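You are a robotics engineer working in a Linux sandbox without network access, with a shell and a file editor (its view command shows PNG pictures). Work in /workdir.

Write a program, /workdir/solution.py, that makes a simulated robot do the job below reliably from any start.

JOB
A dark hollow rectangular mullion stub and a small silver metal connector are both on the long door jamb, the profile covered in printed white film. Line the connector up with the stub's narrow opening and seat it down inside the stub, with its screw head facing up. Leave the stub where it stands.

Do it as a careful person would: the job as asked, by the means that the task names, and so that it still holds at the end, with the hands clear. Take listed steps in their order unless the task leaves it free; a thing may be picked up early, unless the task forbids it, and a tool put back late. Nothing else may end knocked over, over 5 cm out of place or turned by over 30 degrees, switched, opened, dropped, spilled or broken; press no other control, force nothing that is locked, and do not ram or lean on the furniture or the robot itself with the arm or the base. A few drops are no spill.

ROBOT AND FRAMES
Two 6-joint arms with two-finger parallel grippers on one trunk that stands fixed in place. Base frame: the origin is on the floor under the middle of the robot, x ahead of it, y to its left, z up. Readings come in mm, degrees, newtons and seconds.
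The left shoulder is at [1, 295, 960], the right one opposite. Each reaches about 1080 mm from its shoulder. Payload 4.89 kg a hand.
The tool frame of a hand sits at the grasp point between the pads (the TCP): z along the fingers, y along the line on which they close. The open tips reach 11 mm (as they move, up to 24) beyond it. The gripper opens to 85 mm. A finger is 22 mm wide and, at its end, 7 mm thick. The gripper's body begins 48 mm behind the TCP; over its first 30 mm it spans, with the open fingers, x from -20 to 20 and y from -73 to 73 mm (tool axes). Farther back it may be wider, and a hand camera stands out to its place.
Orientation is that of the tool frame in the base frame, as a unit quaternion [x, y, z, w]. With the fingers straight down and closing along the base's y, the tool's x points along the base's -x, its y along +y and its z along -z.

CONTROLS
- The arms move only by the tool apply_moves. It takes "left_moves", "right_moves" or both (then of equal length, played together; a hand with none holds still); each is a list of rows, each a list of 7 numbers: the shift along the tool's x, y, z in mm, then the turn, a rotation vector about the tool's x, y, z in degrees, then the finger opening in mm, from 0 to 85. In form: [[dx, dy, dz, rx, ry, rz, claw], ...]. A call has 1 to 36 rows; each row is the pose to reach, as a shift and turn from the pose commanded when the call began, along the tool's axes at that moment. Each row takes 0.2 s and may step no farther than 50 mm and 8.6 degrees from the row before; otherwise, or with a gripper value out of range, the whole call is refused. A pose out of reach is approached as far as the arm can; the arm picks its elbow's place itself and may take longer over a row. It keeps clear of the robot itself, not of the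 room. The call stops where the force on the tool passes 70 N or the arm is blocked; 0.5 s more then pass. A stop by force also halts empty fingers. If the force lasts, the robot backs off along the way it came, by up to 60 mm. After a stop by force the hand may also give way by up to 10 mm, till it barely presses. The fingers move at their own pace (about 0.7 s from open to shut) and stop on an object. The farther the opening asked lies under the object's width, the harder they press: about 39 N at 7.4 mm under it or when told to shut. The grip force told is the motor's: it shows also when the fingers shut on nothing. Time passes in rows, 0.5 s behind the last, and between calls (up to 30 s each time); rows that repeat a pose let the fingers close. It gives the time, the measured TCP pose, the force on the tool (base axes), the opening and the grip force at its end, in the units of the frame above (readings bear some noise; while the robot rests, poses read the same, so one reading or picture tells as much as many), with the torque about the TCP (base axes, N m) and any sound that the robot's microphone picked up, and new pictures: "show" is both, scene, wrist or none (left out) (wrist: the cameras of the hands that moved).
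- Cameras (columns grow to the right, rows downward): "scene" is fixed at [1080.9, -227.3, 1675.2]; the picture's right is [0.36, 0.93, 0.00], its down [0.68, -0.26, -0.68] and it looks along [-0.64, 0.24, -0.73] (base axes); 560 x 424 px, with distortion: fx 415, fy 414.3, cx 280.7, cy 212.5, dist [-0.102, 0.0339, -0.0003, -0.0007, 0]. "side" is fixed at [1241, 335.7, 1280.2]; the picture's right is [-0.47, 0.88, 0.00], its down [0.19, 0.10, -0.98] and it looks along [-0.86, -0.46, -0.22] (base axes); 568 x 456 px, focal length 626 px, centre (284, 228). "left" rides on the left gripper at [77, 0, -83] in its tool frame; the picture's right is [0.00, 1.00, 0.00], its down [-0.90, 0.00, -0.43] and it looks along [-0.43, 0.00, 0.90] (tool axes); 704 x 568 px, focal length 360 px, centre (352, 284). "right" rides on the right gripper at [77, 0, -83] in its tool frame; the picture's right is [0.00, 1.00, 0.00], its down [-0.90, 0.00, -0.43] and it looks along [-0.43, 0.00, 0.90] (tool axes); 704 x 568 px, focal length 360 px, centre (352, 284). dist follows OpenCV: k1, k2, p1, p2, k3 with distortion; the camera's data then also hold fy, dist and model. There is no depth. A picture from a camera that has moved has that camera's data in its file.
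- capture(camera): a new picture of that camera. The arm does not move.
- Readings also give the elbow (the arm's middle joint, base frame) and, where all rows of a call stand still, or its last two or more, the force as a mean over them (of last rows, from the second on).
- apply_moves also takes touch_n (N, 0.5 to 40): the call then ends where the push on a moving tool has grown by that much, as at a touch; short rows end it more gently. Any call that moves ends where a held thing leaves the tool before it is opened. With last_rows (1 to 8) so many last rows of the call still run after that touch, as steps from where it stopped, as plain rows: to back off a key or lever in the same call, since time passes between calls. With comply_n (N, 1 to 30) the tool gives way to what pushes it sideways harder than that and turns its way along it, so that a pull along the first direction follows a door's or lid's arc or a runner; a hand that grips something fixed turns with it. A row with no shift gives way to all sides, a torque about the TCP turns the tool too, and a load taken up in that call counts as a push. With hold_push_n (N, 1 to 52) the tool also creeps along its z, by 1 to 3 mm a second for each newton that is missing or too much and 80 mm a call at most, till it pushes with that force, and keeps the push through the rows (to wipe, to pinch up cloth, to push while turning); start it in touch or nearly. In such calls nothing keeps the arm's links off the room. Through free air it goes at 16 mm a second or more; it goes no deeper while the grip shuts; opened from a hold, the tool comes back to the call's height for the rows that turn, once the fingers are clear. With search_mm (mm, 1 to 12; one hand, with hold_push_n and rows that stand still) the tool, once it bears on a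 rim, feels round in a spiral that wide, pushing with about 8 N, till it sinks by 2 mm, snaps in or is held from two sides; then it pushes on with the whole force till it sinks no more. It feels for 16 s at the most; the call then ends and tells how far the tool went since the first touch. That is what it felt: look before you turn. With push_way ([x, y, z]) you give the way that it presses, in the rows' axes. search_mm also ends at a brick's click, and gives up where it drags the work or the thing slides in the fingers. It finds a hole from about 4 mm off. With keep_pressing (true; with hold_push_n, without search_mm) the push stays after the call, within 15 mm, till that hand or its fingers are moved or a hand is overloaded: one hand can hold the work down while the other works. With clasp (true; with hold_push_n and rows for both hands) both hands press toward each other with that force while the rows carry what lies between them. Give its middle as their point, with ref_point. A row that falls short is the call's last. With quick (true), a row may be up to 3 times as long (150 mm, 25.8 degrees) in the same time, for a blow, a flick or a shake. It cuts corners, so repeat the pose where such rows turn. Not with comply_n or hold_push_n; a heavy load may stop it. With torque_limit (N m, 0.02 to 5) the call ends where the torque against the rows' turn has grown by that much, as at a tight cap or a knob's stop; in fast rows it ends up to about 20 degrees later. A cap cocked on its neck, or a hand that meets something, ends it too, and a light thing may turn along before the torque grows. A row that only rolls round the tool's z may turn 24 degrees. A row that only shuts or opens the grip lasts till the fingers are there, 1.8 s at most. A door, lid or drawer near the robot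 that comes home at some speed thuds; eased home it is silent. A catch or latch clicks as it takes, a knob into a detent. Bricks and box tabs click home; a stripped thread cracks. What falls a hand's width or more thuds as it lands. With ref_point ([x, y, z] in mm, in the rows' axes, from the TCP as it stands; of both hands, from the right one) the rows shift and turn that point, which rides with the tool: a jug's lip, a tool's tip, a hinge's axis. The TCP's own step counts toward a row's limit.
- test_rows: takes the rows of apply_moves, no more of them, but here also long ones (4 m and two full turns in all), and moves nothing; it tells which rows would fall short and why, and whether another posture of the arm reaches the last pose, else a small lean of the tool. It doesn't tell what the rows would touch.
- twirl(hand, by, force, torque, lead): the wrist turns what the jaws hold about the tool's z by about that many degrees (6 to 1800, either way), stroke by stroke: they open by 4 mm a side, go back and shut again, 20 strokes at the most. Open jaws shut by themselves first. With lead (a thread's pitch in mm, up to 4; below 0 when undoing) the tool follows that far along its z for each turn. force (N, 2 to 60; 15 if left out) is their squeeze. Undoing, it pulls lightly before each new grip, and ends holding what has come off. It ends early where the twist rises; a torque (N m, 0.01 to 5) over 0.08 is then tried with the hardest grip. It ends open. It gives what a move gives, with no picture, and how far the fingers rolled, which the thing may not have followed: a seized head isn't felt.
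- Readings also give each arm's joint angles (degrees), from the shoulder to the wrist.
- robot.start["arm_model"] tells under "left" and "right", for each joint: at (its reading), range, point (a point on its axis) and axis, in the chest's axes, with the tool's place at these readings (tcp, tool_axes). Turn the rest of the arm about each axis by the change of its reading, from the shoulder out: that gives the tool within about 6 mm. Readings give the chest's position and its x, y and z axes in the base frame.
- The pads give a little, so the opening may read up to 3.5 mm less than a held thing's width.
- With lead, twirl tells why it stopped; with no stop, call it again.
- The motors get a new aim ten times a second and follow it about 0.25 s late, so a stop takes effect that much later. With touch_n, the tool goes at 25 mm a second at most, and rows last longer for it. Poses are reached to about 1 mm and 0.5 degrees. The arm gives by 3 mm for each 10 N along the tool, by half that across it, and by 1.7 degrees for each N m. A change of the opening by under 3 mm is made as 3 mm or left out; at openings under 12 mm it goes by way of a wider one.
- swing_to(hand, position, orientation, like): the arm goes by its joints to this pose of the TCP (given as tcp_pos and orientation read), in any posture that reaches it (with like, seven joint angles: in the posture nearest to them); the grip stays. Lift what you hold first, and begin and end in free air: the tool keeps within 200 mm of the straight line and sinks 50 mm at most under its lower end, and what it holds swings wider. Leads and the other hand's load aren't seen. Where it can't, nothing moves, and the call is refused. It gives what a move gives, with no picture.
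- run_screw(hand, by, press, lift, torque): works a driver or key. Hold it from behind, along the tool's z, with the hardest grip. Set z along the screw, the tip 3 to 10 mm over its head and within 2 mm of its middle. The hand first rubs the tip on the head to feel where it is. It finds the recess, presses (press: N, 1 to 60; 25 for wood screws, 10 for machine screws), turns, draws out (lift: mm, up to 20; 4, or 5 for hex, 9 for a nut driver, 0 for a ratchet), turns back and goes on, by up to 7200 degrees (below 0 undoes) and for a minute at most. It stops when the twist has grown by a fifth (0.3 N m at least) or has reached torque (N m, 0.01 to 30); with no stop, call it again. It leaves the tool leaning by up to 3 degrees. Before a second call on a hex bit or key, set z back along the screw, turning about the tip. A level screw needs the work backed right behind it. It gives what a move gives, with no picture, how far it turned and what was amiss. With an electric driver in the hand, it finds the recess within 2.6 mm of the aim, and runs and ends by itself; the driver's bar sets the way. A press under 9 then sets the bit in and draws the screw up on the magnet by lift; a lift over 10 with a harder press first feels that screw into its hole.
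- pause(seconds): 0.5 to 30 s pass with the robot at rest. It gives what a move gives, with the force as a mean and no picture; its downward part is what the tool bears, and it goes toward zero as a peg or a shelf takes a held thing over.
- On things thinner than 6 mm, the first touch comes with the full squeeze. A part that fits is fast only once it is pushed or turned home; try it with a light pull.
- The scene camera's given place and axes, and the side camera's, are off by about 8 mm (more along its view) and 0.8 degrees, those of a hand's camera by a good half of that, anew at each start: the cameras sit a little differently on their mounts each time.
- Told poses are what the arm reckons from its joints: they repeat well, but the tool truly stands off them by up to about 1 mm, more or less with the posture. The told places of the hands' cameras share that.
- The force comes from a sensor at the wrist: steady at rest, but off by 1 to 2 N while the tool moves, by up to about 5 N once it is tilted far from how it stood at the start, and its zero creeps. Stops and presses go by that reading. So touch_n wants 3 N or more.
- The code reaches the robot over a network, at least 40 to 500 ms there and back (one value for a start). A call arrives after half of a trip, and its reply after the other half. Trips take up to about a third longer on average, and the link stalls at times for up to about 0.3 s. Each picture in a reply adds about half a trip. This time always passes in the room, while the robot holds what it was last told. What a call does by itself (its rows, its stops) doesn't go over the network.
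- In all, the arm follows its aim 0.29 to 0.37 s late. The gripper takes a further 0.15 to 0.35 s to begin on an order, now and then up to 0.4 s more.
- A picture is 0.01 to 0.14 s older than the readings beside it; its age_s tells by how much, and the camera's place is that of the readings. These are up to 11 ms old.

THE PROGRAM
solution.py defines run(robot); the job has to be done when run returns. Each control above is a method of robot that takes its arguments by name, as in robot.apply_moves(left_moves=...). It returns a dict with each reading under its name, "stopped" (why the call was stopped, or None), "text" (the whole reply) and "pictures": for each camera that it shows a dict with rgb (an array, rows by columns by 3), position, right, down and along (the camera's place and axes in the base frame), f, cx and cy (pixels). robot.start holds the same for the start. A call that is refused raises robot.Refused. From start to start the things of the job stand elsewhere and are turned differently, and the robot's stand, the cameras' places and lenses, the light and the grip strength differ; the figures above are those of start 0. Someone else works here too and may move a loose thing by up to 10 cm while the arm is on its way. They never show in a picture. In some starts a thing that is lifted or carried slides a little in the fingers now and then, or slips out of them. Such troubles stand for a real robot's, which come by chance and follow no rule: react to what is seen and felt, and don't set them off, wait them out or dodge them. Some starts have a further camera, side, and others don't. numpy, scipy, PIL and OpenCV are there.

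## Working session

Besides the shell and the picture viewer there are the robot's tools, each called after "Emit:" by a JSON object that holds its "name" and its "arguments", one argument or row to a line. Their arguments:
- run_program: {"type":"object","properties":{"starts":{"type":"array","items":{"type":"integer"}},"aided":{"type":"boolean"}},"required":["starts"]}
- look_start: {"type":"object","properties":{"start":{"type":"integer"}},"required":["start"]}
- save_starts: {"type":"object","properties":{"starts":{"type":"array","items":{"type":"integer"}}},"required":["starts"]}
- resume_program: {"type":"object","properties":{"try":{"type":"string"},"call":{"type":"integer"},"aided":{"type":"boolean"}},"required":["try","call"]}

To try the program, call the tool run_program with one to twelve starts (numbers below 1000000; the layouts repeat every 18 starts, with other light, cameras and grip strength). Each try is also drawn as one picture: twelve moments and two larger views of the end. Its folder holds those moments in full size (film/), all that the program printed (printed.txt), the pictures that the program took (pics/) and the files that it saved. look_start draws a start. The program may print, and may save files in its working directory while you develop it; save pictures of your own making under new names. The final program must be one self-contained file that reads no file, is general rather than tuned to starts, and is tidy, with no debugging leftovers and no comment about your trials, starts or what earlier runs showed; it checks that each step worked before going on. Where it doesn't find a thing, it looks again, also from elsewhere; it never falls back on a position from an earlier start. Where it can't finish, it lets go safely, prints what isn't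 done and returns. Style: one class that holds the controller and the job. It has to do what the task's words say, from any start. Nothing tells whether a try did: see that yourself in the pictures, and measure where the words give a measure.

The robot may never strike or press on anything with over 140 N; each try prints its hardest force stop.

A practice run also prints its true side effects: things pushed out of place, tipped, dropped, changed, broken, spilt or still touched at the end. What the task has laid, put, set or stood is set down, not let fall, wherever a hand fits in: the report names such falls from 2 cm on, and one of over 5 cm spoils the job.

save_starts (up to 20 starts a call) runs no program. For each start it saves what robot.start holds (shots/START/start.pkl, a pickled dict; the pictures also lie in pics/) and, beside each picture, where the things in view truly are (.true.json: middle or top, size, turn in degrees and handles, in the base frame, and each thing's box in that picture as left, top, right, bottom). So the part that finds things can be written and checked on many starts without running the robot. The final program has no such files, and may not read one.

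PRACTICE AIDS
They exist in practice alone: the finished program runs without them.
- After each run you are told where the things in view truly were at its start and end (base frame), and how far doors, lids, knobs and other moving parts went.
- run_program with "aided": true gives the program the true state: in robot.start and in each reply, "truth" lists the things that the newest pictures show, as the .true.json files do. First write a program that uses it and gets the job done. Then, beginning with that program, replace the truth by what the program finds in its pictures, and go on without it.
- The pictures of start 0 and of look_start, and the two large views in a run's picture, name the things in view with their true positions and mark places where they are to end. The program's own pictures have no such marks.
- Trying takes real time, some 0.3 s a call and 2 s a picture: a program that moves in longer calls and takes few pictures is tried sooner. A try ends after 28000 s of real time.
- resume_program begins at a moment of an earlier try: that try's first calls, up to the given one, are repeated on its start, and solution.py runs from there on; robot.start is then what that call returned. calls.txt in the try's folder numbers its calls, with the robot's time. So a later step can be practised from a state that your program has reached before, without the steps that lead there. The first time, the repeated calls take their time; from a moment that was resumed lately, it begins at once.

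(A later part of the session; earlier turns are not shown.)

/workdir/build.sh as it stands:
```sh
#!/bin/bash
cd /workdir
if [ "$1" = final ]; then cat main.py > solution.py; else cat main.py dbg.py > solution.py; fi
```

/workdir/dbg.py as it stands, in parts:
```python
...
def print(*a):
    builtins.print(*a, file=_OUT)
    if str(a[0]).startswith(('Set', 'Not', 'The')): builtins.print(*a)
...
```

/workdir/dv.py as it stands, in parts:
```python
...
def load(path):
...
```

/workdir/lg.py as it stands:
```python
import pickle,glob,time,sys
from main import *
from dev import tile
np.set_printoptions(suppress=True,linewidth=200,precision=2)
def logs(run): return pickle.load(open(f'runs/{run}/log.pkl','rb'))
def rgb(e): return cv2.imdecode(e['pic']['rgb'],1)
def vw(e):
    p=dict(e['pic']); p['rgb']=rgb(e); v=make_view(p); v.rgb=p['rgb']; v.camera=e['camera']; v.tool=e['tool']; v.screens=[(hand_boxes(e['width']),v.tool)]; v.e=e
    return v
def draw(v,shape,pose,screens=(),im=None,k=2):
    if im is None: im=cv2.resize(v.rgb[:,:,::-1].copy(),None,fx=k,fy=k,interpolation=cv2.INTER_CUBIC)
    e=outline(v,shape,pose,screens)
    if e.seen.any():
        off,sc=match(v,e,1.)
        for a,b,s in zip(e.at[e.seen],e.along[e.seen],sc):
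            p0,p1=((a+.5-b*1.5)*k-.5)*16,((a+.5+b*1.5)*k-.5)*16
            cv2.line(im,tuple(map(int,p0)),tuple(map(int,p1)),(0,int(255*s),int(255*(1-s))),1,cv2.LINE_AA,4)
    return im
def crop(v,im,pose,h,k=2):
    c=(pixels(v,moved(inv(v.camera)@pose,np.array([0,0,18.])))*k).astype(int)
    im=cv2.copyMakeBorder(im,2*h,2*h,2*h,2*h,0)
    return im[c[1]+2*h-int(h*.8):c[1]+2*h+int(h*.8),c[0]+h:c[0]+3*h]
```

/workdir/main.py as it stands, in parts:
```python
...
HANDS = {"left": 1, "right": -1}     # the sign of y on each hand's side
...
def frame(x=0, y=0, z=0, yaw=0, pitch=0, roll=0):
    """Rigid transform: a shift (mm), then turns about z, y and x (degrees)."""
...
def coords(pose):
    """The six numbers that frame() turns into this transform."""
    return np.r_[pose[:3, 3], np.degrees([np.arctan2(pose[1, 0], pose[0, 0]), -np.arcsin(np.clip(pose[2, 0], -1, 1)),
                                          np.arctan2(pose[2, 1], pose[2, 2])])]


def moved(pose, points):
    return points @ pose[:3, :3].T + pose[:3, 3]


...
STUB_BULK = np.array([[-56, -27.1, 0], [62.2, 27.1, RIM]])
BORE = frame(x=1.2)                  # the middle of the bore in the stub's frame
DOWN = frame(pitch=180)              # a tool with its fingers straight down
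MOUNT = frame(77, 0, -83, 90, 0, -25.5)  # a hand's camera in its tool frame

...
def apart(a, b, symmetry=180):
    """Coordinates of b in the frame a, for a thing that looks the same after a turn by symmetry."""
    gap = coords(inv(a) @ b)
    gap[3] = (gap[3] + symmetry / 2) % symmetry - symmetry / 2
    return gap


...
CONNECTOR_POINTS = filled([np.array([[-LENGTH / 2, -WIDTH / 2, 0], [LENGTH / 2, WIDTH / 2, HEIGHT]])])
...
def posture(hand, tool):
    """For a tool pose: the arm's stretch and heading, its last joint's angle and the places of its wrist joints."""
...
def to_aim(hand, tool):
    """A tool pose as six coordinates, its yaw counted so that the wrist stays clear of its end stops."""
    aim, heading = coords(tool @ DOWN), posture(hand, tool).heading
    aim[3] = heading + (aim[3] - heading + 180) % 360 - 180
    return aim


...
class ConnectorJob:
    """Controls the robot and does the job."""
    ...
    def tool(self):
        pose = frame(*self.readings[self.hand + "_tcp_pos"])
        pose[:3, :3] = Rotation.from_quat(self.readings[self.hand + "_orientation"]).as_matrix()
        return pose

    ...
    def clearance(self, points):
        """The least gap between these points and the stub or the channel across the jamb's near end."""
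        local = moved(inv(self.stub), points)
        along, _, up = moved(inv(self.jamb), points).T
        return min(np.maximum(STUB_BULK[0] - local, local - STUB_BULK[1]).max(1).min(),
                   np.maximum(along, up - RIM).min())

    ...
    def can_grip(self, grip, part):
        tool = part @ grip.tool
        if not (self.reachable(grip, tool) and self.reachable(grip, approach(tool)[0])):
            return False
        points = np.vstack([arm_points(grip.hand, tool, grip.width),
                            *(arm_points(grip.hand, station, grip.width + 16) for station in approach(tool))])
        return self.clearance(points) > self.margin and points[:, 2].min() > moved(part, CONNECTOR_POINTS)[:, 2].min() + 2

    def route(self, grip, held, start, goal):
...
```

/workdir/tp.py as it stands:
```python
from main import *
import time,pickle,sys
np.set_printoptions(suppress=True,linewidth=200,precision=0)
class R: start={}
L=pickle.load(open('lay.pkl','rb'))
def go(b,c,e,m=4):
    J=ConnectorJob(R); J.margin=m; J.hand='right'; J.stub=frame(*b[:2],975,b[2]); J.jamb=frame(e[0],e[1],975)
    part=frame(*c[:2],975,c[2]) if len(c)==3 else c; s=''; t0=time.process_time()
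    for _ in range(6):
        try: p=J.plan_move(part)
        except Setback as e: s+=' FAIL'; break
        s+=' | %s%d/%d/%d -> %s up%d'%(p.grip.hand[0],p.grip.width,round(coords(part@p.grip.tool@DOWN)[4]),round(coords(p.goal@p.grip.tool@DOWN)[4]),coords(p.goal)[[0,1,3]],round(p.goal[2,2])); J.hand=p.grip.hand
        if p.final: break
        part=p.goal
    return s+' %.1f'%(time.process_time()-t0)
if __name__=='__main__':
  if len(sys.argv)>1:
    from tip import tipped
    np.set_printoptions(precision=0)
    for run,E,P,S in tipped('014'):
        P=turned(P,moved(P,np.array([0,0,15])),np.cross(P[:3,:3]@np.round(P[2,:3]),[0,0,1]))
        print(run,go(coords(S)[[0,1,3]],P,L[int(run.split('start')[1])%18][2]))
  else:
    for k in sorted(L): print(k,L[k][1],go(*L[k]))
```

```bash
cd /workdir && export OMP_NUM_THREADS=1; sed -n 666p main.py; python - <<'E'
s=open('main.py').read()
def rep(a,b,n=1):
    global s
    assert s.count(a)==n,(s.count(a),a)
    s=s.replace(a,b)
rep('''BORE = frame(x=1.2)                  # the middle of the bore in the stub's frame
DOWN = frame(pitch=180)              # a tool with its fingers straight down
''','''BORE = frame(x=1.2)                      # the middle of the bore in the stub's frame
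DOWN = frame(pitch=180)                  # a tool with its fingers straight down
''')
rep('''        return self.clearance(points) > self.margin and points[:, 2].min() > moved(part, CONNECTOR_POINTS)[:, 2].min() + 2
''','''        ground = moved(part, CONNECTOR_POINTS)[:, 2].min()
        return self.clearance(points) > self.margin and points[:, 2].min() > ground + 2
''')
open('main.py','w').write(s)
E
awk 'length>120{print FILENAME": "FNR}' main.py; python tp.py | head -3; ./build.sh final; cmp main.py solution.py && echo same
```

```text
        return self.clearance(points) > self.margin and points[:, 2].min() > moved(part, CONNECTOR_POINTS)[:, 2].min() + 2
0 [825.0, -8.0, 79.0]  | r62/-10/-10 -> [600.  15. 108.] up1 0.0
1 [991.0, 3.0, 43.0]  | l62/40/40 -> [759.   0. -17.] up1 | l62/0/0 -> [649. -30.  -0.] up1 1.3
2 [902.0, -10.0, 172.0]  | r42/20/20 -> [709.   0. 142.] up1 | r62/0/0 -> [581. -28. 133.] up1 3.4
same
```

Emit:
{"name": "run_program", "arguments": {
  "starts": [2001,2002,2003,2004,2005,2006,2007,2008,2009]
}}

```text
start 2001: the program ran to its end; ended at 192 s after 100 calls; force stops 0; side effects: none; picture: runs/020_start2001/film.png
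truly, at the start (base frame, mm): mullion connector middle [882.0, 16.0, 990.0], turned 139.0 degrees; short mullion stub bore top [613.0, 8.0, 975.0], turned -102.0 degrees; short mullion stub middle [612.0, 4.0, 997.0], turned -102.0 degrees; jamb end channel middle [574.0, -2.0, 959.0], slid to 7.0 (shut 0.0, open 20.0)
truly, at the end (base frame, mm): mullion connector middle [612.0, 7.0, 990.0], turned 78.0 degrees; short mullion stub bore top [613.0, 7.0, 975.0], turned -102.0 degrees
truly, parts that move: jamb end channel slides from 0 (shut) to 20 (open) mm: 7 at the start, 7 to 7 on the way, 7 at the end; first connector far cheek slides from 0 (shut) to 3 (open) mm: 3.2 at the start, 3.2 to 3.2 on the way, 3.2 at the end; first connector screw turns from 0 (shut) to 1800 (open) degrees: 1800 at the start, 1800 to 1800 on the way, 1800 at the end; first connector near cheek slides from 0 (shut) to 3 (open) mm: 3.2 at the start, 3.2 to 3.2 on the way, 3.2 at the end; first connector screw shank slides from 0 (shut) to 4 (open) mm: 4 at the start, 4 to 4 on the way, 4 at the end
Setback: the connector slipped out of the fingers.
Setback: the connector slipped out of the fingers.
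The connector is seated in the stub, screw head up.

start 2002: the program ran to its end; ended at 83 s after 37 calls; force stops 0; side effects: none; picture: runs/020_start2002/film.png
truly, at the start (base frame, mm): mullion connector middle [736.0, -28.0, 990.0], turned 17.0 degrees; short mullion stub bore top [591.0, 9.0, 975.0], turned 155.0 degrees; short mullion stub middle [587.0, 11.0, 997.0], turned 155.0 degrees; jamb end channel middle [524.0, -2.0, 959.0], slid to 7.0 (shut 0.0, open 20.0); first connector far cheek middle [730.0, -10.0, 992.0], slid to 3.2 (shut 0.0, open 3.0)
truly, at the end (base frame, mm): mullion connector middle [590.0, 10.0, 990.0], turned -25.0 degrees; short mullion stub bore top [590.0, 9.0, 975.0], turned 155.0 degrees
truly, parts that move: jamb end channel slides from 0 (shut) to 20 (open) mm: 7 at the start, 7 to 7 on the way, 7 at the end; first connector far cheek slides from 0 (shut) to 3 (open) mm: 3.2 at the start, 3.2 to 3.2 on the way, 3.2 at the end; first connector screw turns from 0 (shut) to 1800 (open) degrees: 1800 at the start, 1800 to 1800 on the way, 1800 at the end; first connector near cheek slides from 0 (shut) to 3 (open) mm: 3.2 at the start, 3.2 to 3.2 on the way, 3.2 at the end
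The connector is seated in the stub, screw head up.

start 2003: the program ran to its end; ended at 217 s after 101 calls; force stops 0; side effects: none; picture: runs/020_start2003/film.png
truly, at the start (base frame, mm): mullion connector middle [953.0, -59.0, 990.0], turned 81.0 degrees; short mullion stub bore top [600.0, -36.0, 975.0], turned -106.0 degrees; short mullion stub middle [599.0, -40.0, 997.0], turned -106.0 degrees; jamb end channel middle [524.0, -52.0, 959.0], slid to 7.0 (shut 0.0, open 20.0)
truly, at the end (base frame, mm): mullion connector middle [600.0, -37.0, 990.0], turned 74.0 degrees; short mullion stub bore top [600.0, -37.0, 975.0], turned -106.0 degrees
truly, parts that move: jamb end channel slides from 0 (shut) to 20 (open) mm: 7 at the start, 7 to 7 on the way, 7 at the end; first connector far cheek slides from 0 (shut) to 3 (open) mm: 3.2 at the start, 3.2 to 3.2 on the way, 3.2 at the end; first connector screw turns from 0 (shut) to 1800 (open) degrees: 1800 at the start, 1800 to 1800 on the way, 1800 at the end; first connector near cheek slides from 0 (shut) to 3 (open) mm: 3.2 at the start, 3.2 to 3.2 on the way, 3.2 at the end; first connector screw shank slides from 0 (shut) to 4 (open) mm: 4 at the start, 4 to 4 on the way, 4 at the end
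Setback: the connector has slid to the finger tips.
Setback: the connector slipped out of the fingers.
The connector is seated in the stub, screw head up.

start 2004: the program ran to its end; ended at 74 s after 38 calls; force stops 0; side effects: none; picture: runs/020_start2004/film.png
truly, at the start (base frame, mm): mullion connector middle [905.0, 41.0, 990.0], turned -116.0 degrees; short mullion stub bore top [698.0, 61.0, 975.0], turned -73.0 degrees; jamb end channel middle [524.0, 48.0, 959.0], slid to 7.0 (shut 0.0, open 20.0); short mullion stub middle [699.0, 57.0, 997.0], turned -73.0 degrees; driver bit middle [533.0, -327.0, 810.0], turned 4.0 degrees; short black offcut middle [584.0, -322.0, 812.0], turned 16.0 degrees; driver bit middle [533.0, -338.0, 810.0], turned 4.0 degrees; small bit box middle [533.0, -333.0, 807.0], turned -86.0 degrees; tall white offcut middle [561.0, -369.0, 815.0], turned -71.0 degrees; teal tapping block middle [616.0, -339.0, 813.0], turned -70.0 degrees; long grey offcut middle [425.0, -351.0, 805.0], turned -80.0 degrees; tall white offcut middle [577.0, -396.0, 815.0], turned -71.0 degrees; steel air screwdriver direction switch middle [512.0, -386.0, 802.0], slid to 0.0 (shut 0.0, open 12.0); long screw middle [591.0, -428.0, 828.0], turned 17.0 degrees; steel air screwdriver middle [419.0, -448.0, 834.0], turned -72.0 degrees; long screw middle [586.0, -445.0, 831.0], turned 123.0 degrees
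truly, at the end (base frame, mm): mullion connector middle [698.0, 60.0, 990.0], turned -73.0 degrees; short mullion stub bore top [698.0, 60.0, 975.0], turned -73.0 degrees
truly, parts that move: jamb end channel slides from 0 (shut) to 20 (open) mm: 7 at the start, 7 to 7 on the way, 7 at the end; steel air screwdriver direction switch slides from 0 (shut) to 12 (open) mm: 0 at the start, 0 to 0 on the way, 0 at the end; first connector near cheek slides from 0 (shut) to 3 (open) mm: 3.2 at the start, 3.2 to 3.2 on the way, 3.2 at the end; first connector screw turns from 0 (shut) to 1800 (open) degrees: 1800 at the start, 1800 to 1800 on the way, 1800 at the end; first connector far cheek slides from 0 (shut) to 3 (open) mm: 3.2 at the start, 3.2 to 3.2 on the way, 3.2 at the end; first connector screw shank slides from 0 (shut) to 4 (open) mm: 4 at the start, 4 to 4 on the way, 4 at the end
The connector is seated in the stub, screw head up.

start 2005: the program ran to its end; ended at 116 s after 57 calls; force stops 0; side effects: none; picture: runs/020_start2005/film.png
truly, at the start (base frame, mm): mullion connector middle [902.0, -39.0, 990.0], turned -157.0 degrees; short mullion stub bore top [747.0, -52.0, 975.0], turned 84.0 degrees; jamb end channel middle [524.0, -52.0, 959.0], slid to 7.0 (shut 0.0, open 20.0)
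truly, at the end (base frame, mm): mullion connector middle [747.0, -50.0, 990.0], turned -96.0 degrees; short mullion stub bore top [746.0, -50.0, 975.0], turned 84.0 degrees
truly, parts that move: jamb end channel slides from 0 (shut) to 20 (open) mm: 7 at the start, 7 to 7 on the way, 7 at the end; first connector screw turns from 0 (shut) to 1800 (open) degrees: 1800 at the start, 1800 to 1800 on the way, 1800 at the end; first connector near cheek slides from 0 (shut) to 3 (open) mm: 3.2 at the start, 3.2 to 3.2 on the way, 3.2 at the end; first connector far cheek slides from 0 (shut) to 3 (open) mm: 3.2 at the start, 3.2 to 3.2 on the way, 3.2 at the end; first connector screw shank slides from 0 (shut) to 4 (open) mm: 4 at the start, 4 to 4 on the way, 4 at the end
The connector is seated in the stub, screw head up.

start 2006: the program ran to its end; ended at 556 s after 224 calls; force stops 0; side effects: none; picture: runs/020_start2006/film.png
truly, at the start (base frame, mm): mullion connector middle [900.0, -27.0, 990.0], turned 166.0 degrees; short mullion stub bore top [631.0, -5.0, 975.0], turned -21.0 degrees; jamb end channel middle [524.0, -2.0, 959.0], slid to 7.0 (shut 0.0, open 20.0); short mullion stub middle [635.0, -6.0, 997.0], turned -21.0 degrees
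truly, at the end (base frame, mm): mullion connector middle [838.0, -13.0, 990.0], turned 167.0 degrees; short mullion stub bore top [631.0, -5.0, 975.0], turned -21.0 degrees; first connector screw middle [838.0, -13.0, 1004.0], turned to 1800.0 degrees (shut 0.0, open 1800.0); first connector far cheek middle [834.0, -32.0, 992.0], slid to 3.2 (shut 0.0, open 3.0); first connector near cheek middle [842.0, 5.0, 992.0], slid to 3.2 (shut 0.0, open 3.0); short mullion stub middle [635.0, -6.0, 997.0], turned -21.0 degrees; white wedge middle [890.0, -250.0, 935.0], turned -90.0 degrees; jamb end channel middle [524.0, -2.0, 959.0], slid to 7.0 (shut 0.0, open 20.0); front jamb screw middle [1200.0, 0.0, 964.0], turned -90.0 degrees
truly, parts that move: jamb end channel slides from 0 (shut) to 20 (open) mm: 7 at the start, 7 to 7 on the way, 7 at the end; first connector far cheek slides from 0 (shut) to 3 (open) mm: 3.2 at the start, 3.2 to 3.2 on the way, 3.2 at the end; first connector screw turns from 0 (shut) to 1800 (open) degrees: 1800 at the start, 1800 to 1800 on the way, 1800 at the end; first connector near cheek slides from 0 (shut) to 3 (open) mm: 3.2 at the start, 3.2 to 3.2 on the way, 3.2 at the end; steel air screwdriver trigger slides from 0 (shut) to 6 (open) mm: -0 at the start, -0 to -0 on the way, -0 at the end; first connector screw shank slides from 0 (shut) to 4 (open) mm: 4 at the start, 4 to 4 on the way, 4 at the end
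Setback: the right arm did not get there (None).
Setback: the right arm did not get there (None).
Setback: the right arm did not get there (None).
Setback: the connector slipped out of the fingers.
Setback: the right arm did not get there (None).
Setback: the right arm did not get there (None).
Setback: the right arm did not get there (None).
Setback: the right arm did not get there (None).
Setback: the right arm did not get there (None).
Setback: the right arm did not get there (None).
Setback: the right arm did not get there (None).
Setback: the right arm did not get there (None).
Not done: the connector is not seated in the stub.

start 2007: the program ran to its end; ended at 71 s after 37 calls; force stops 0; side effects: none; picture: runs/020_start2007/film.png
truly, at the start (base frame, mm): mullion connector middle [878.0, -36.0, 990.0], turned -27.0 degrees; short mullion stub bore top [737.0, -34.0, 975.0], turned -75.0 degrees; jamb end channel middle [524.0, -52.0, 959.0], slid to 7.0 (shut 0.0, open 20.0)
truly, at the end (base frame, mm): mullion connector middle [737.0, -35.0, 990.0], turned -75.0 degrees; short mullion stub bore top [737.0, -35.0, 975.0], turned -74.0 degrees
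truly, parts that move: jamb end channel slides from 0 (shut) to 20 (open) mm: 7 at the start, 7 to 7 on the way, 7 at the end; first connector near cheek slides from 0 (shut) to 3 (open) mm: 3.2 at the start, 3.2 to 3.2 on the way, 3.2 at the end; first connector screw turns from 0 (shut) to 1800 (open) degrees: 1800 at the start, 1800 to 1800 on the way, 1800 at the end; first connector far cheek slides from 0 (shut) to 3 (open) mm: 3.2 at the start, 3.2 to 3.2 on the way, 3.2 at the end; first connector screw shank slides from 0 (shut) to 4 (open) mm: 4 at the start, 4 to 4 on the way, 4 at the end
The connector is seated in the stub, screw head up.

start 2008: the program ran to its end; ended at 73 s after 36 calls; force stops 0; side effects: none; picture: runs/020_start2008/film.png
truly, at the start (base frame, mm): mullion connector middle [751.0, -49.0, 990.0], turned -21.0 degrees; short mullion stub bore top [633.0, -32.0, 975.0], turned -146.0 degrees; jamb end channel middle [524.0, -52.0, 959.0], slid to 7.0 (shut 0.0, open 20.0); short mullion stub middle [630.0, -34.0, 997.0], turned -146.0 degrees; first connector near cheek middle [744.0, -67.0, 992.0], slid to 3.2 (shut 0.0, open 3.0); first connector screw middle [751.0, -49.0, 1004.0], turned to 1800.0 degrees (shut 0.0, open 1800.0); first connector far cheek middle [758.0, -32.0, 992.0], slid to 3.2 (shut 0.0, open 3.0); driver bit middle [533.0, -427.0, 810.0], turned 4.0 degrees; driver bit middle [533.0, -438.0, 810.0], turned 4.0 degrees; short black offcut middle [584.0, -422.0, 812.0], turned 16.0 degrees; small bit box middle [533.0, -433.0, 807.0], turned -86.0 degrees; tall white offcut middle [561.0, -469.0, 815.0], turned -71.0 degrees; long grey offcut middle [425.0, -451.0, 805.0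], turned -80.0 degrees; teal tapping block middle [616.0, -439.0, 813.0], turned -70.0 degrees
truly, at the end (base frame, mm): mullion connector middle [632.0, -32.0, 990.0], turned 34.0 degrees; short mullion stub bore top [632.0, -32.0, 975.0], turned -146.0 degrees
truly, parts that move: jamb end channel slides from 0 (shut) to 20 (open) mm: 7 at the start, 7 to 7 on the way, 7 at the end; first connector near cheek slides from 0 (shut) to 3 (open) mm: 3.2 at the start, 3.2 to 3.2 on the way, 3.2 at the end; first connector screw turns from 0 (shut) to 1800 (open) degrees: 1800 at the start, 1800 to 1800 on the way, 1800 at the end; first connector far cheek slides from 0 (shut) to 3 (open) mm: 3.2 at the start, 3.2 to 3.2 on the way, 3.2 at the end
The connector is seated in the stub, screw head up.

start 2009: the program ran to its end; ended at 112 s after 57 calls; force stops 0; side effects: none; picture: runs/020_start2009/film.png
truly, at the start (base frame, mm): mullion connector middle [975.0, 47.0, 990.0], turned -146.0 degrees; short mullion stub bore top [588.0, 38.0, 975.0], turned 47.0 degrees; short mullion stub middle [591.0, 41.0, 997.0], turned 47.0 degrees; jamb end channel middle [524.0, 48.0, 959.0], slid to 7.0 (shut 0.0, open 20.0)
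truly, at the end (base frame, mm): mullion connector middle [589.0, 38.0, 990.0], turned -133.0 degrees; short mullion stub bore top [589.0, 38.0, 975.0], turned 47.0 degrees
truly, parts that move: jamb end channel slides from 0 (shut) to 20 (open) mm: 7 at the start, 7 to 7 on the way, 7 at the end; first connector near cheek slides from 0 (shut) to 3 (open) mm: 3.2 at the start, 3.2 to 3.2 on the way, 3.2 at the end; first connector screw turns from 0 (shut) to 1800 (open) degrees: 1800 at the start, 1800 to 1800 on the way, 1800 at the end; first connector far cheek slides from 0 (shut) to 3 (open) mm: 3.2 at the start, 3.2 to 3.2 on the way, 3.2 at the end; first connector screw shank slides from 0 (shut) to 4 (open) mm: 4 at the start, 4 to 4 on the way, 4 at the end
The connector is seated in the stub, screw head up.
```

```bash
cd /workdir && cat >> dbg.py <<'E'

_send = ConnectorJob.send
def _send2(self, rows, **o):
    import sys
    origin = sys._getframe(1).f_locals.get('origin'); t0 = self.tool()
    r = _send(self, rows, **o)
    if origin is not None and not r:
        last = sys._getframe(1).f_locals['last']
        if norm(self.tool()[:3, 3] - last[:3, 3]) > 2.5:
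            p = posture(self.hand, last)
            print('   [call %d SHORT in %s/%s by %s; origin-tool %s; stretch %.0f twist %.0f joints %s aim %s text %s]' % (self.robot.n, sys._getframe(2).f_code.co_name, sys._getframe(3).f_code.co_name, apart(last, self.tool(), 360), apart(t0, origin, 360), p.stretch, p.twist, self.readings[self.hand + '_joint angles'], to_aim(self.hand, last), self.readings['text'][:300].replace('\n', ' | ')))
    return r
ConnectorJob.send = _send2
E
./build.sh; head -40 runs/020_start2006/calls.txt | tr '\n' ';'
```

```text
1 3.0 s apply_moves;2 7.1 s apply_moves;3 8.6 s apply_moves;4 9.9 s pause;5 10.2 s capture;6 12.9 s apply_moves;7 14.2 s pause;8 14.5 s capture;9 17.2 s apply_moves;10 18.5 s pause;11 18.8 s capture;12 35.2 s apply_moves;13 36.5 s pause;14 36.8 s capture;15 38.8 s apply_moves;16 40.6 s apply_moves;17 45.5 s apply_moves;18 47.6 s apply_moves;19 52.0 s apply_moves;20 53.5 s apply_moves;21 54.8 s pause;22 55.0 s capture;23 57.7 s apply_moves;24 59.0 s pause;25 59.3 s capture;26 62.0 s apply_moves;27 63.3 s pause;28 63.6 s capture;29 81.5 s apply_moves;30 83.0 s apply_moves;31 87.2 s apply_moves;32 91.2 s apply_moves;33 92.5 s apply_moves;34 93.7 s pause;35 94.0 s capture;36 97.2 s apply_moves;37 98.5 s pause;38 98.8 s capture;39 100.8 s apply_moves;40 102.7 s apply_moves;
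```

Emit:
{"name": "run_program", "arguments": {
  "starts": [2006],
  "aided": true
}}

```text
start 2006: the program ran to its end; ended at 307 s after 135 calls; force stops 0; side effects: none; picture: runs/021_start2006/film.png
truly, at the start (base frame, mm): mullion connector middle [900.0, -27.0, 990.0], turned 166.0 degrees; short mullion stub bore top [631.0, -5.0, 975.0], turned -21.0 degrees; jamb end channel middle [524.0, -2.0, 959.0], slid to 7.0 (shut 0.0, open 20.0); short mullion stub middle [635.0, -6.0, 997.0], turned -21.0 degrees
truly, at the end (base frame, mm): mullion connector middle [632.0, -5.0, 990.0], turned 159.0 degrees; short mullion stub bore top [631.0, -5.0, 975.0], turned -21.0 degrees
truly, parts that move: jamb end channel slides from 0 (shut) to 20 (open) mm: 7 at the start, 7 to 7 on the way, 7 at the end; first connector far cheek slides from 0 (shut) to 3 (open) mm: 3.2 at the start, 3.2 to 3.2 on the way, 3.2 at the end; first connector screw turns from 0 (shut) to 1800 (open) degrees: 1800 at the start, 1800 to 1800 on the way, 1800 at the end; first connector near cheek slides from 0 (shut) to 3 (open) mm: 3.2 at the start, 3.2 to 3.2 on the way, 3.2 at the end; steel air screwdriver trigger slides from 0 (shut) to 6 (open) mm: -0 at the start, -0 to -0 on the way, -0 at the end; first connector screw shank slides from 0 (shut) to 4 (open) mm: 4 at the start, 4 to 4 on the way, 4 at the end
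Setback: the right arm did not get there (None).
Setback: the right arm did not get there (None).
Setback: the right arm did not get there (None).
Setback: the connector slipped out of the fingers.
Setback: the right arm did not get there (None).
The connector is seated in the stub, screw head up.
```

```bash
cd /workdir && grep -E "plan|SHORT|Set|stopped|moved" runs/021_start2006/dbg.txt | cut -c1-700; grep -E "^plan" runs/0{12,13,15}_start{44,1016}/dbg.txt 2>/dev/null
```

```text
plan right 62 fetch [90. 25.] [763.6  -0.8 968.  136. ] t 32.0
   [call 15 SHORT in pick/attempt by [ 2.8 -0.2 -6.4  0.  -0.1 -0.2]; origin-tool [-2.8  0.1  6.2 -0.   0.  -0. ]; stretch 796 twist 116 joints [9.9, 57.8, 0.0, 25.4, 93.9, 67.4, 115.8] aim [ 896.7  -43.3 1024.9 -103.7   25.     0. ] text time_s: 34.3 | left_tcp_pos: [329.7, 399.7, 1280.4] | left_orientation: [0.0, 1.0, 0.0, 0.0] | left_wrist_force: [0.2, 0.0, 0.1] | left_ft_torque: [0.03, 0.04, -0.02] | left_gripper_width: 85.2 | left_grasp_force: 0.0 | left_joint angles: [-25.3, -29.2, 0.0, 90.0, 60.8, 90.0, -25.3] | left_elbow: [-124.1, 325.0, 13]
Setback: the right arm did not get there (None).
   [call 29 SHORT in travel/park by [ 1.  -0.6  2.7 -0.1 -0.4  0.5]; origin-tool [ 0.  0.  0.  0. -0.  0.]; stretch 588 twist 11 joints [-17.6, -22.4, 0.0, 88.8, 64.4, 88.1, -10.7] aim [ 378.9  372.4 1267.3    6.7    2.    -1.8] text time_s: 73.5 | left_tcp_pos: [377.9, 371.6, 1264.6] | left_orientation: [-0.06, 0.998, -0.021, -0.013] | left_wrist_force: [0.7, -0.4, 0.4] | left_ft_torque: [0.07, 0.09, -0.04] | left_gripper_width: 85.2 | left_grasp_force: 0.1 | left_joint angles: [-17.6, -22.4, 0.0, 88.8, 64.4, 88.1, -10.7] | left_elbow: [-93.0,]
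plan right 42 fetch [ 0. 20.] [754.7  -0.8 977.2 166.2] t 85.8
   [call 36 SHORT in pick/attempt by [ 2.5  0.  -6.1 -0.1  0.   0.2]; origin-tool [-2.7  0.1  5.6 -0.  -0.  -0. ]; stretch 793 twist -148 joints [20.0, 57.3, 0.0, 26.5, 100.7, 100.8, -148.0] aim [ 886.3  -24.4 1027.2  166.2   20.    -0. ] text time_s: 88.0 | left_tcp_pos: [330.0, 399.2, 1279.6] | left_orientation: [-0.001, 1.0, 0.003, -0.001] | left_wrist_force: [0.5, 0.1, 0.2] | left_ft_torque: [-0.03, 0.05, 0.0] | left_gripper_width: 85.2 | left_grasp_force: 0.1 | left_joint angles: [-24.8, -29.1, 0.0, 90.1, 61.0, 90.4, -24.7] | left_elbow: [-125.0, 32]
Setback: the right arm did not get there (None).
plan right 62 fetch [90. 25.] [763.8  -0.7 968.5 136.5] t 127.1
   [call 53 SHORT in pick/attempt by [ 2.9  0.  -6.1  0.3  0.1  0.1]; origin-tool [-3.   0.2  5.9 -0.  -0.1  0. ]; stretch 796 twist 116 joints [9.8, 58.1, 0.0, 24.8, 93.5, 67.1, 115.9] aim [ 897.1  -43.6 1025.5 -103.7   25.     0. ] text time_s: 129.4 | left_tcp_pos: [330.0, 399.2, 1279.6] | left_orientation: [-0.001, 1.0, 0.003, -0.002] | left_wrist_force: [0.3, -0.1, 0.3] | left_ft_torque: [0.02, 0.02, -0.02] | left_gripper_width: 85.2 | left_grasp_force: 0.1 | left_joint angles: [-24.8, -29.1, 0.0, 90.1, 61.0, 90.5, -24.7] | left_elbow: [-125.0,]
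Setback: the right arm did not get there (None).
plan left 42 fetch [180. -20.] [773.2  -0.4 976.7 166.1] t 171.2
   [call 79 stopped: stopped in row 8 (left hand): the held thing left the tool; the commanded pose is now the ]
Setback: the connector slipped out of the fingers.
plan right 62 final [-90.  -5.] [632.9  -5.6 969.3 159.4] t 230.3
   [call 98 SHORT in pick/attempt by [ 2.7  0.2 -6.4  0.1 -0.1 -0.2]; origin-tool [-2.8  0.   5.7 -0.   0.1  0.1]; stretch 790 twist -63 joints [18.1, 52.7, 0.0, 29.3, 84.2, 85.4, -62.7] aim [ 807.5  -11.4 1029.1   81.    -5.    -0. ] text time_s: 232.4 | left_tcp_pos: [329.9, 399.7, 1279.6] | left_orientation: [0.002, 1.0, -0.002, 0.002] | left_wrist_force: [0.5, -0.1, 0.0] | left_ft_torque: [-0.02, 0.05, -0.03] | left_gripper_width: 45.6 | left_grasp_force: 0.0 | left_joint angles: [-25.7, -29.3, 0.0, 90.2, 61.0, 89.7, -25.8] | left_elbow: [-125.0,]
Setback: the right arm did not get there (None).
   [call 100 SHORT in travel/park by [ 1.7  2.7 -0.9  0.3 -0.1  0.1]; origin-tool [ 0.  0. -0.  0.  0. -0.]; stretch 578 twist -25 joints [-25.0, -29.4, 0.0, 90.0, 60.7, 90.0, -24.7] aim [ 330. -400. 1280.    0.   -0.    0.] text time_s: 239.8 | left_tcp_pos: [330.1, 400.0, 1279.6] | left_orientation: [0.002, 1.0, -0.002, 0.002] | left_wrist_force: [0.1, -0.1, -0.2] | left_ft_torque: [0.01, 0.02, -0.01] | left_gripper_width: 45.6 | left_grasp_force: 0.1 | left_joint angles: [-25.7, -29.3, 0.0, 90.2, 61.0, 89.7, -25.9] | left_elbow: [-125.0,]
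plan left 62 final [-90.  15.] [632.6  -5.5 975.1 159.3] t 268.2
   [call 129 stopped: stopped in row 14 (left hand): the force on the tool changed by as much as was asked; the ]
runs/012_start44/dbg.txt:plan right 62 fetch [90. 25.] [802.   -0.  974.1 166.4] t 30.2
runs/012_start44/dbg.txt:plan right 62 final [90.  5.] [631.8  -5.  973.9 159.2] t 53.6
runs/015_start1016/dbg.txt:plan right 62 fetch [90. 25.] [762.5  -0.8 974.9 136.8] t 32.7
runs/015_start1016/dbg.txt:plan right 42 fetch [ 0. 20.] [757.9  -0.4 974.4 165.2] t 96.8
runs/015_start1016/dbg.txt:plan right 62 final [-90.  -0.] [631.9  -5.1 975.4 159.4] t 125.8
```

```bash
cd /workdir && export OMP_NUM_THREADS=1; cat > t10.py <<'E'
from lg import *
np.set_printoptions(precision=1)
def told(e):
    p=e['pic']; u,_,vt=np.linalg.svd(np.array([p[a] for a in ('right','down','along')],float).T); c=frame(*p['position']); c[:3,:3]=u@vt
    t=frame(*e['rd'][e['hand']+'_tcp_pos']); t[:3,:3]=Rotation.from_quat(e['rd'][e['hand']+'_orientation']).as_matrix()
    return inv(t)@c
for run in sorted(glob.glob('runs/021*')+glob.glob('runs/019*')+glob.glob('runs/015*')):
    L=logs(run[5:])
    for h in HANDS:
        M=np.array([coords(told(e)) for e in L if e['hand']==h])
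        if len(M): print(run[5:],h,len(M),M.mean(0),'sd',M.std(0).round(2),'cal',np.median([coords(inv(e['tool'])@e['camera']) for e in L if e['hand']==h],0), 'f',[e['pic']['f'] for e in L if e['hand']==h][0])
E
python t10.py; python - <<'E'
import pickle,glob,numpy as np
from main import *
np.set_printoptions(precision=1,suppress=True,linewidth=200)
for f in sorted(glob.glob('shots/*/start.pkl'),key=lambda f:int(f.split('/')[1])):
    s=pickle.load(open(f,'rb')); o=[]
    for h in HANDS:
        p=s['pictures'][h]; u,_,vt=np.linalg.svd(np.array([p[a] for a in ('right','down','along')],float).T); c=frame(*p['position']); c[:3,:3]=u@vt
        t=frame(*s[h+'_tcp_pos']); t[:3,:3]=Rotation.from_quat(s[h+'_orientation']).as_matrix(); o.append(coords(inv(t)@c))
    print(f,*o,p['f'],p['rgb'].shape)
E
```

```text
015_start1008 right 9 [ 77.6  -0.1 -82.5  90.   -0.  -25.5] sd [0.2 0.1 0.2 0.  0.1 0.1] cal [ 74.2  -3.9 -89.8  90.2   0.1 -25.4] f 360.3
015_start1009 left 9 [ 77.    0.2 -82.7  90.    0.  -25.5] sd [0.2 0.2 0.1 0.  0.  0.1] cal [ 78.3  -0.6 -89.4  90.3   0.3 -25.5] f 360.3
015_start1009 right 3 [ 76.8  -0.2 -82.9  90.   -0.  -25.4] sd [0.1 0.1 0.2 0.  0.1 0. ] cal [ 79.1   0.1 -81.8  89.9  -0.2 -25.5] f 360.3
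015_start1010 right 11 [ 76.8   0.1 -82.8  90.   -0.  -25.5] sd [0.2 0.1 0.2 0.  0.1 0.1] cal [ 78.3  -1.6 -84.1  89.9  -0.1 -25.5] f 360.3
015_start1011 right 12 [ 76.8   0.1 -82.8  90.    0.  -25.5] sd [0.2 0.2 0.1 0.  0.1 0.1] cal [ 75.6  -0.7 -80.3  89.9  -0.2 -25.5] f 360.3
015_start1012 right 9 [ 76.9   0.  -82.8  89.9  -0.  -25.5] sd [0.2 0.1 0.1 0.  0.1 0.1] cal [ 76.1   1.8 -92.2  89.9  -0.1 -25.5] f 360.3
015_start1013 right 12 [ 76.8  -0.1 -82.8  90.   -0.  -25.5] sd [0.2 0.1 0.1 0.  0.  0. ] cal [ 75.7  -1.9 -81.7  90.2   0.2 -25.5] f 360.3
015_start1014 left 14 [ 76.8   0.  -82.6  90.   -0.  -25.5] sd [0.3 0.4 0.2 0.1 0.1 0.1] cal [ 78.1   2.3 -86.5  90.1   0.2 -25.5] f 360.3
015_start1014 right 6 [ 76.6   0.1 -82.8  90.    0.  -25.5] sd [0.1 0.1 0.1 0.1 0.  0. ] cal [ 74.1   0.4 -76.9  89.9  -0.2 -25.4] f 360.3
015_start1015 right 12 [ 76.8   0.  -82.8  90.   -0.  -25.5] sd [0.3 0.2 0.1 0.  0.1 0. ] cal [ 79.2  -1.6 -84.3  89.8  -0.2 -25.4] f 360.3
015_start1016 left 3 [ 76.6   0.4 -82.8  89.9   0.1 -25.5] sd [0.  0.  0.3 0.  0.  0. ] cal [ 75.9  -3.8 -80.6  89.9  -0.  -25.6] f 360.3
015_start1016 right 14 [ 76.8   0.  -82.7  90.   -0.  -25.5] sd [0.1 0.2 0.1 0.  0.1 0.1] cal [ 73.5  -2.  -76.5  90.2   0.2 -25.4] f 360.3
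019_start1022 left 15 [ 76.7   0.2 -82.8  90.    0.  -25.5] sd [0.3 0.2 0.2 0.  0.1 0. ] cal [ 77.5  -6.8 -86.2  90.1   0.1 -25.4] f 360.3
019_start1022 right 3 [ 78.6   0.  -82.   90.1  -0.1 -25.6] sd [0.  0.1 0.1 0.  0.  0. ] cal [ 71.    0.3 -84.2  89.9  -0.  -25.5] f 360.3
019_start1027 left 10 [ 76.9   0.2 -82.7  90.1  -0.  -25.5] sd [0.3 0.4 0.2 0.1 0.1 0.1] cal [ 75.   -0.3 -84.   89.8  -0.2 -25.5] f 360.3
019_start1027 right 3 [ 76.8   0.  -82.7  90.1  -0.  -25.5] sd [0.3 0.1 0.  0.1 0.  0. ] cal [ 75.   -1.6 -80.   90.2   0.3 -25.6] f 360.3
019_start1033 right 13 [ 76.8   0.  -82.8  90.    0.  -25.5] sd [0.1 0.2 0.1 0.1 0.1 0. ] cal [ 79.3  -3.5 -84.   89.9   0.  -25.5] f 360.3
019_start1039 left 16 [ 76.8   0.3 -82.8  89.9   0.  -25.5] sd [0.3 0.2 0.2 0.  0.1 0.1] cal [ 74.    5.  -85.9  90.1   0.2 -25.4] f 360.3
019_start1039 right 3 [ 76.9   0.  -82.9  90.   -0.  -25.6] sd [0.1 0.1 0.1 0.  0.  0. ] cal [ 77.9  -6.  -75.4  90.1   0.  -25.5] f 360.3
019_start1040 left 10 [ 76.8   0.1 -82.8  90.   -0.1 -25.5] sd [0.2 0.3 0.2 0.1 0.1 0.1] cal [ 81.7   1.2 -84.9  90.1   0.  -25.5] f 360.3
019_start1040 right 3 [ 76.9  -0.1 -82.8  90.    0.1 -25.4] sd [0.1 0.1 0.1 0.  0.  0. ] cal [ 72.4   4.  -83.1  89.9  -0.1 -25.4] f 360.3
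019_start1042 left 10 [ 77.    0.1 -82.7  90.    0.  -25.4] sd [0.2 0.2 0.2 0.1 0.1 0.1] cal [ 78.9   2.4 -87.8  90.    0.  -25.5] f 360.3
019_start1042 right 3 [ 76.7   0.1 -82.9  90.    0.1 -25.5] sd [0.1 0.1 0.  0.  0.  0. ] cal [ 80.8   0.8 -82.   89.8  -0.2 -25.4] f 360.3
021_start2006 left 18 [ 76.4   0.2 -82.9  89.9  -0.  -25.4] sd [0.4 0.2 0.2 0.  0.1 0.1] cal [ 78.    0.  -89.   89.9  -0.1 -25.6] f 360.3
021_start2006 right 13 [ 74.2   0.1 -77.2  89.9  -0.  -25.5] sd [0.1 0.1 0.2 0.1 0.  0. ] cal [ 86.9  -1.4 -90.5  90.    0.1 -25.5] f 360.3
shots/0/start.pkl [ 76.6  -0.2 -82.9  89.9  -0.  -25.5] [ 76.6   0.1 -82.9  90.   -0.  -25.5] 360.3 (568, 704, 3)
shots/1/start.pkl [ 77.4  -0.1 -82.7  90.   -0.  -25.4] [ 77.    0.  -82.5  90.    0.  -25.4] 360.3 (568, 704, 3)
shots/2/start.pkl [ 76.4  -0.  -82.8  90.1  -0.1 -25.5] [ 76.9  -0.4 -83.2  90.   -0.1 -25.5] 360.3 (568, 704, 3)
shots/3/start.pkl [ 77.5  -0.4 -83.   90.1  -0.1 -25.5] [ 76.9  -0.1 -82.7  90.1  -0.  -25.5] 360.3 (568, 704, 3)
shots/4/start.pkl [ 77.3   0.3 -82.5  90.    0.  -25.5] [ 76.9   0.2 -82.9  90.    0.  -25.4] 360.3 (568, 704, 3)
shots/5/start.pkl [ 77.   -0.3 -82.8  90.   -0.1 -25.5] [ 77.   -0.1 -82.8  90.   -0.1 -25.6] 360.3 (568, 704, 3)
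shots/6/start.pkl [ 77.4   0.1 -82.9  90.   -0.  -25.5] [ 76.7   0.  -82.9  90.    0.  -25.4] 360.3 (568, 704, 3)
shots/7/start.pkl [ 76.2  -0.1 -80.3  89.9  -0.1 -25.5] [ 77.8  -0.1 -82.4  89.9  -0.1 -25.5] 360.3 (568, 704, 3)
shots/8/start.pkl [ 77.    0.5 -82.9  89.9  -0.1 -25.6] [ 76.7   0.5 -83.1  90.    0.  -25.5] 360.3 (568, 704, 3)
shots/9/start.pkl [ 77.3  -0.3 -82.4  89.9  -0.  -25.5] [ 76.9  -0.1 -82.9  89.9  -0.  -25.5] 360.3 (568, 704, 3)
shots/10/start.pkl [ 76.2   0.  -82.8  90.   -0.  -25.5] [ 76.8   0.  -82.5  90.   -0.  -25.5] 360.3 (568, 704, 3)
shots/11/start.pkl [ 77.5  -0.3 -82.8  89.9   0.  -25.5] [ 76.9   0.2 -82.9  89.9   0.1 -25.5] 360.3 (568, 704, 3)
shots/12/start.pkl [ 77.3   0.5 -82.6  90.   -0.1 -25.5] [ 76.9   0.1 -82.8  90.1  -0.1 -25.5] 360.3 (568, 704, 3)
shots/13/start.pkl [ 76.8   0.1 -82.9  90.1  -0.  -25.6] [ 77.1   0.2 -82.9  89.9   0.  -25.6] 360.3 (568, 704, 3)
shots/14/start.pkl [ 76.5   0.4 -83.   90.    0.  -25.4] [ 77.   -0.1 -82.7  90.   -0.  -25.5] 360.3 (568, 704, 3)
shots/15/start.pkl [ 76.8  -0.4 -82.8  90.    0.  -25.4] [ 76.9   0.  -83.1  90.    0.  -25.4] 360.3 (568, 704, 3)
shots/16/start.pkl [ 77.4  -0.1 -82.7  90.1   0.  -25.6] [ 76.9  -0.1 -82.9  90.1   0.  -25.5] 360.3 (568, 704, 3)
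shots/17/start.pkl [ 77.2   0.4 -82.6  89.9   0.1 -25.6] [ 76.9   0.2 -82.7  89.9  -0.  -25.5] 360.3 (568, 704, 3)
```

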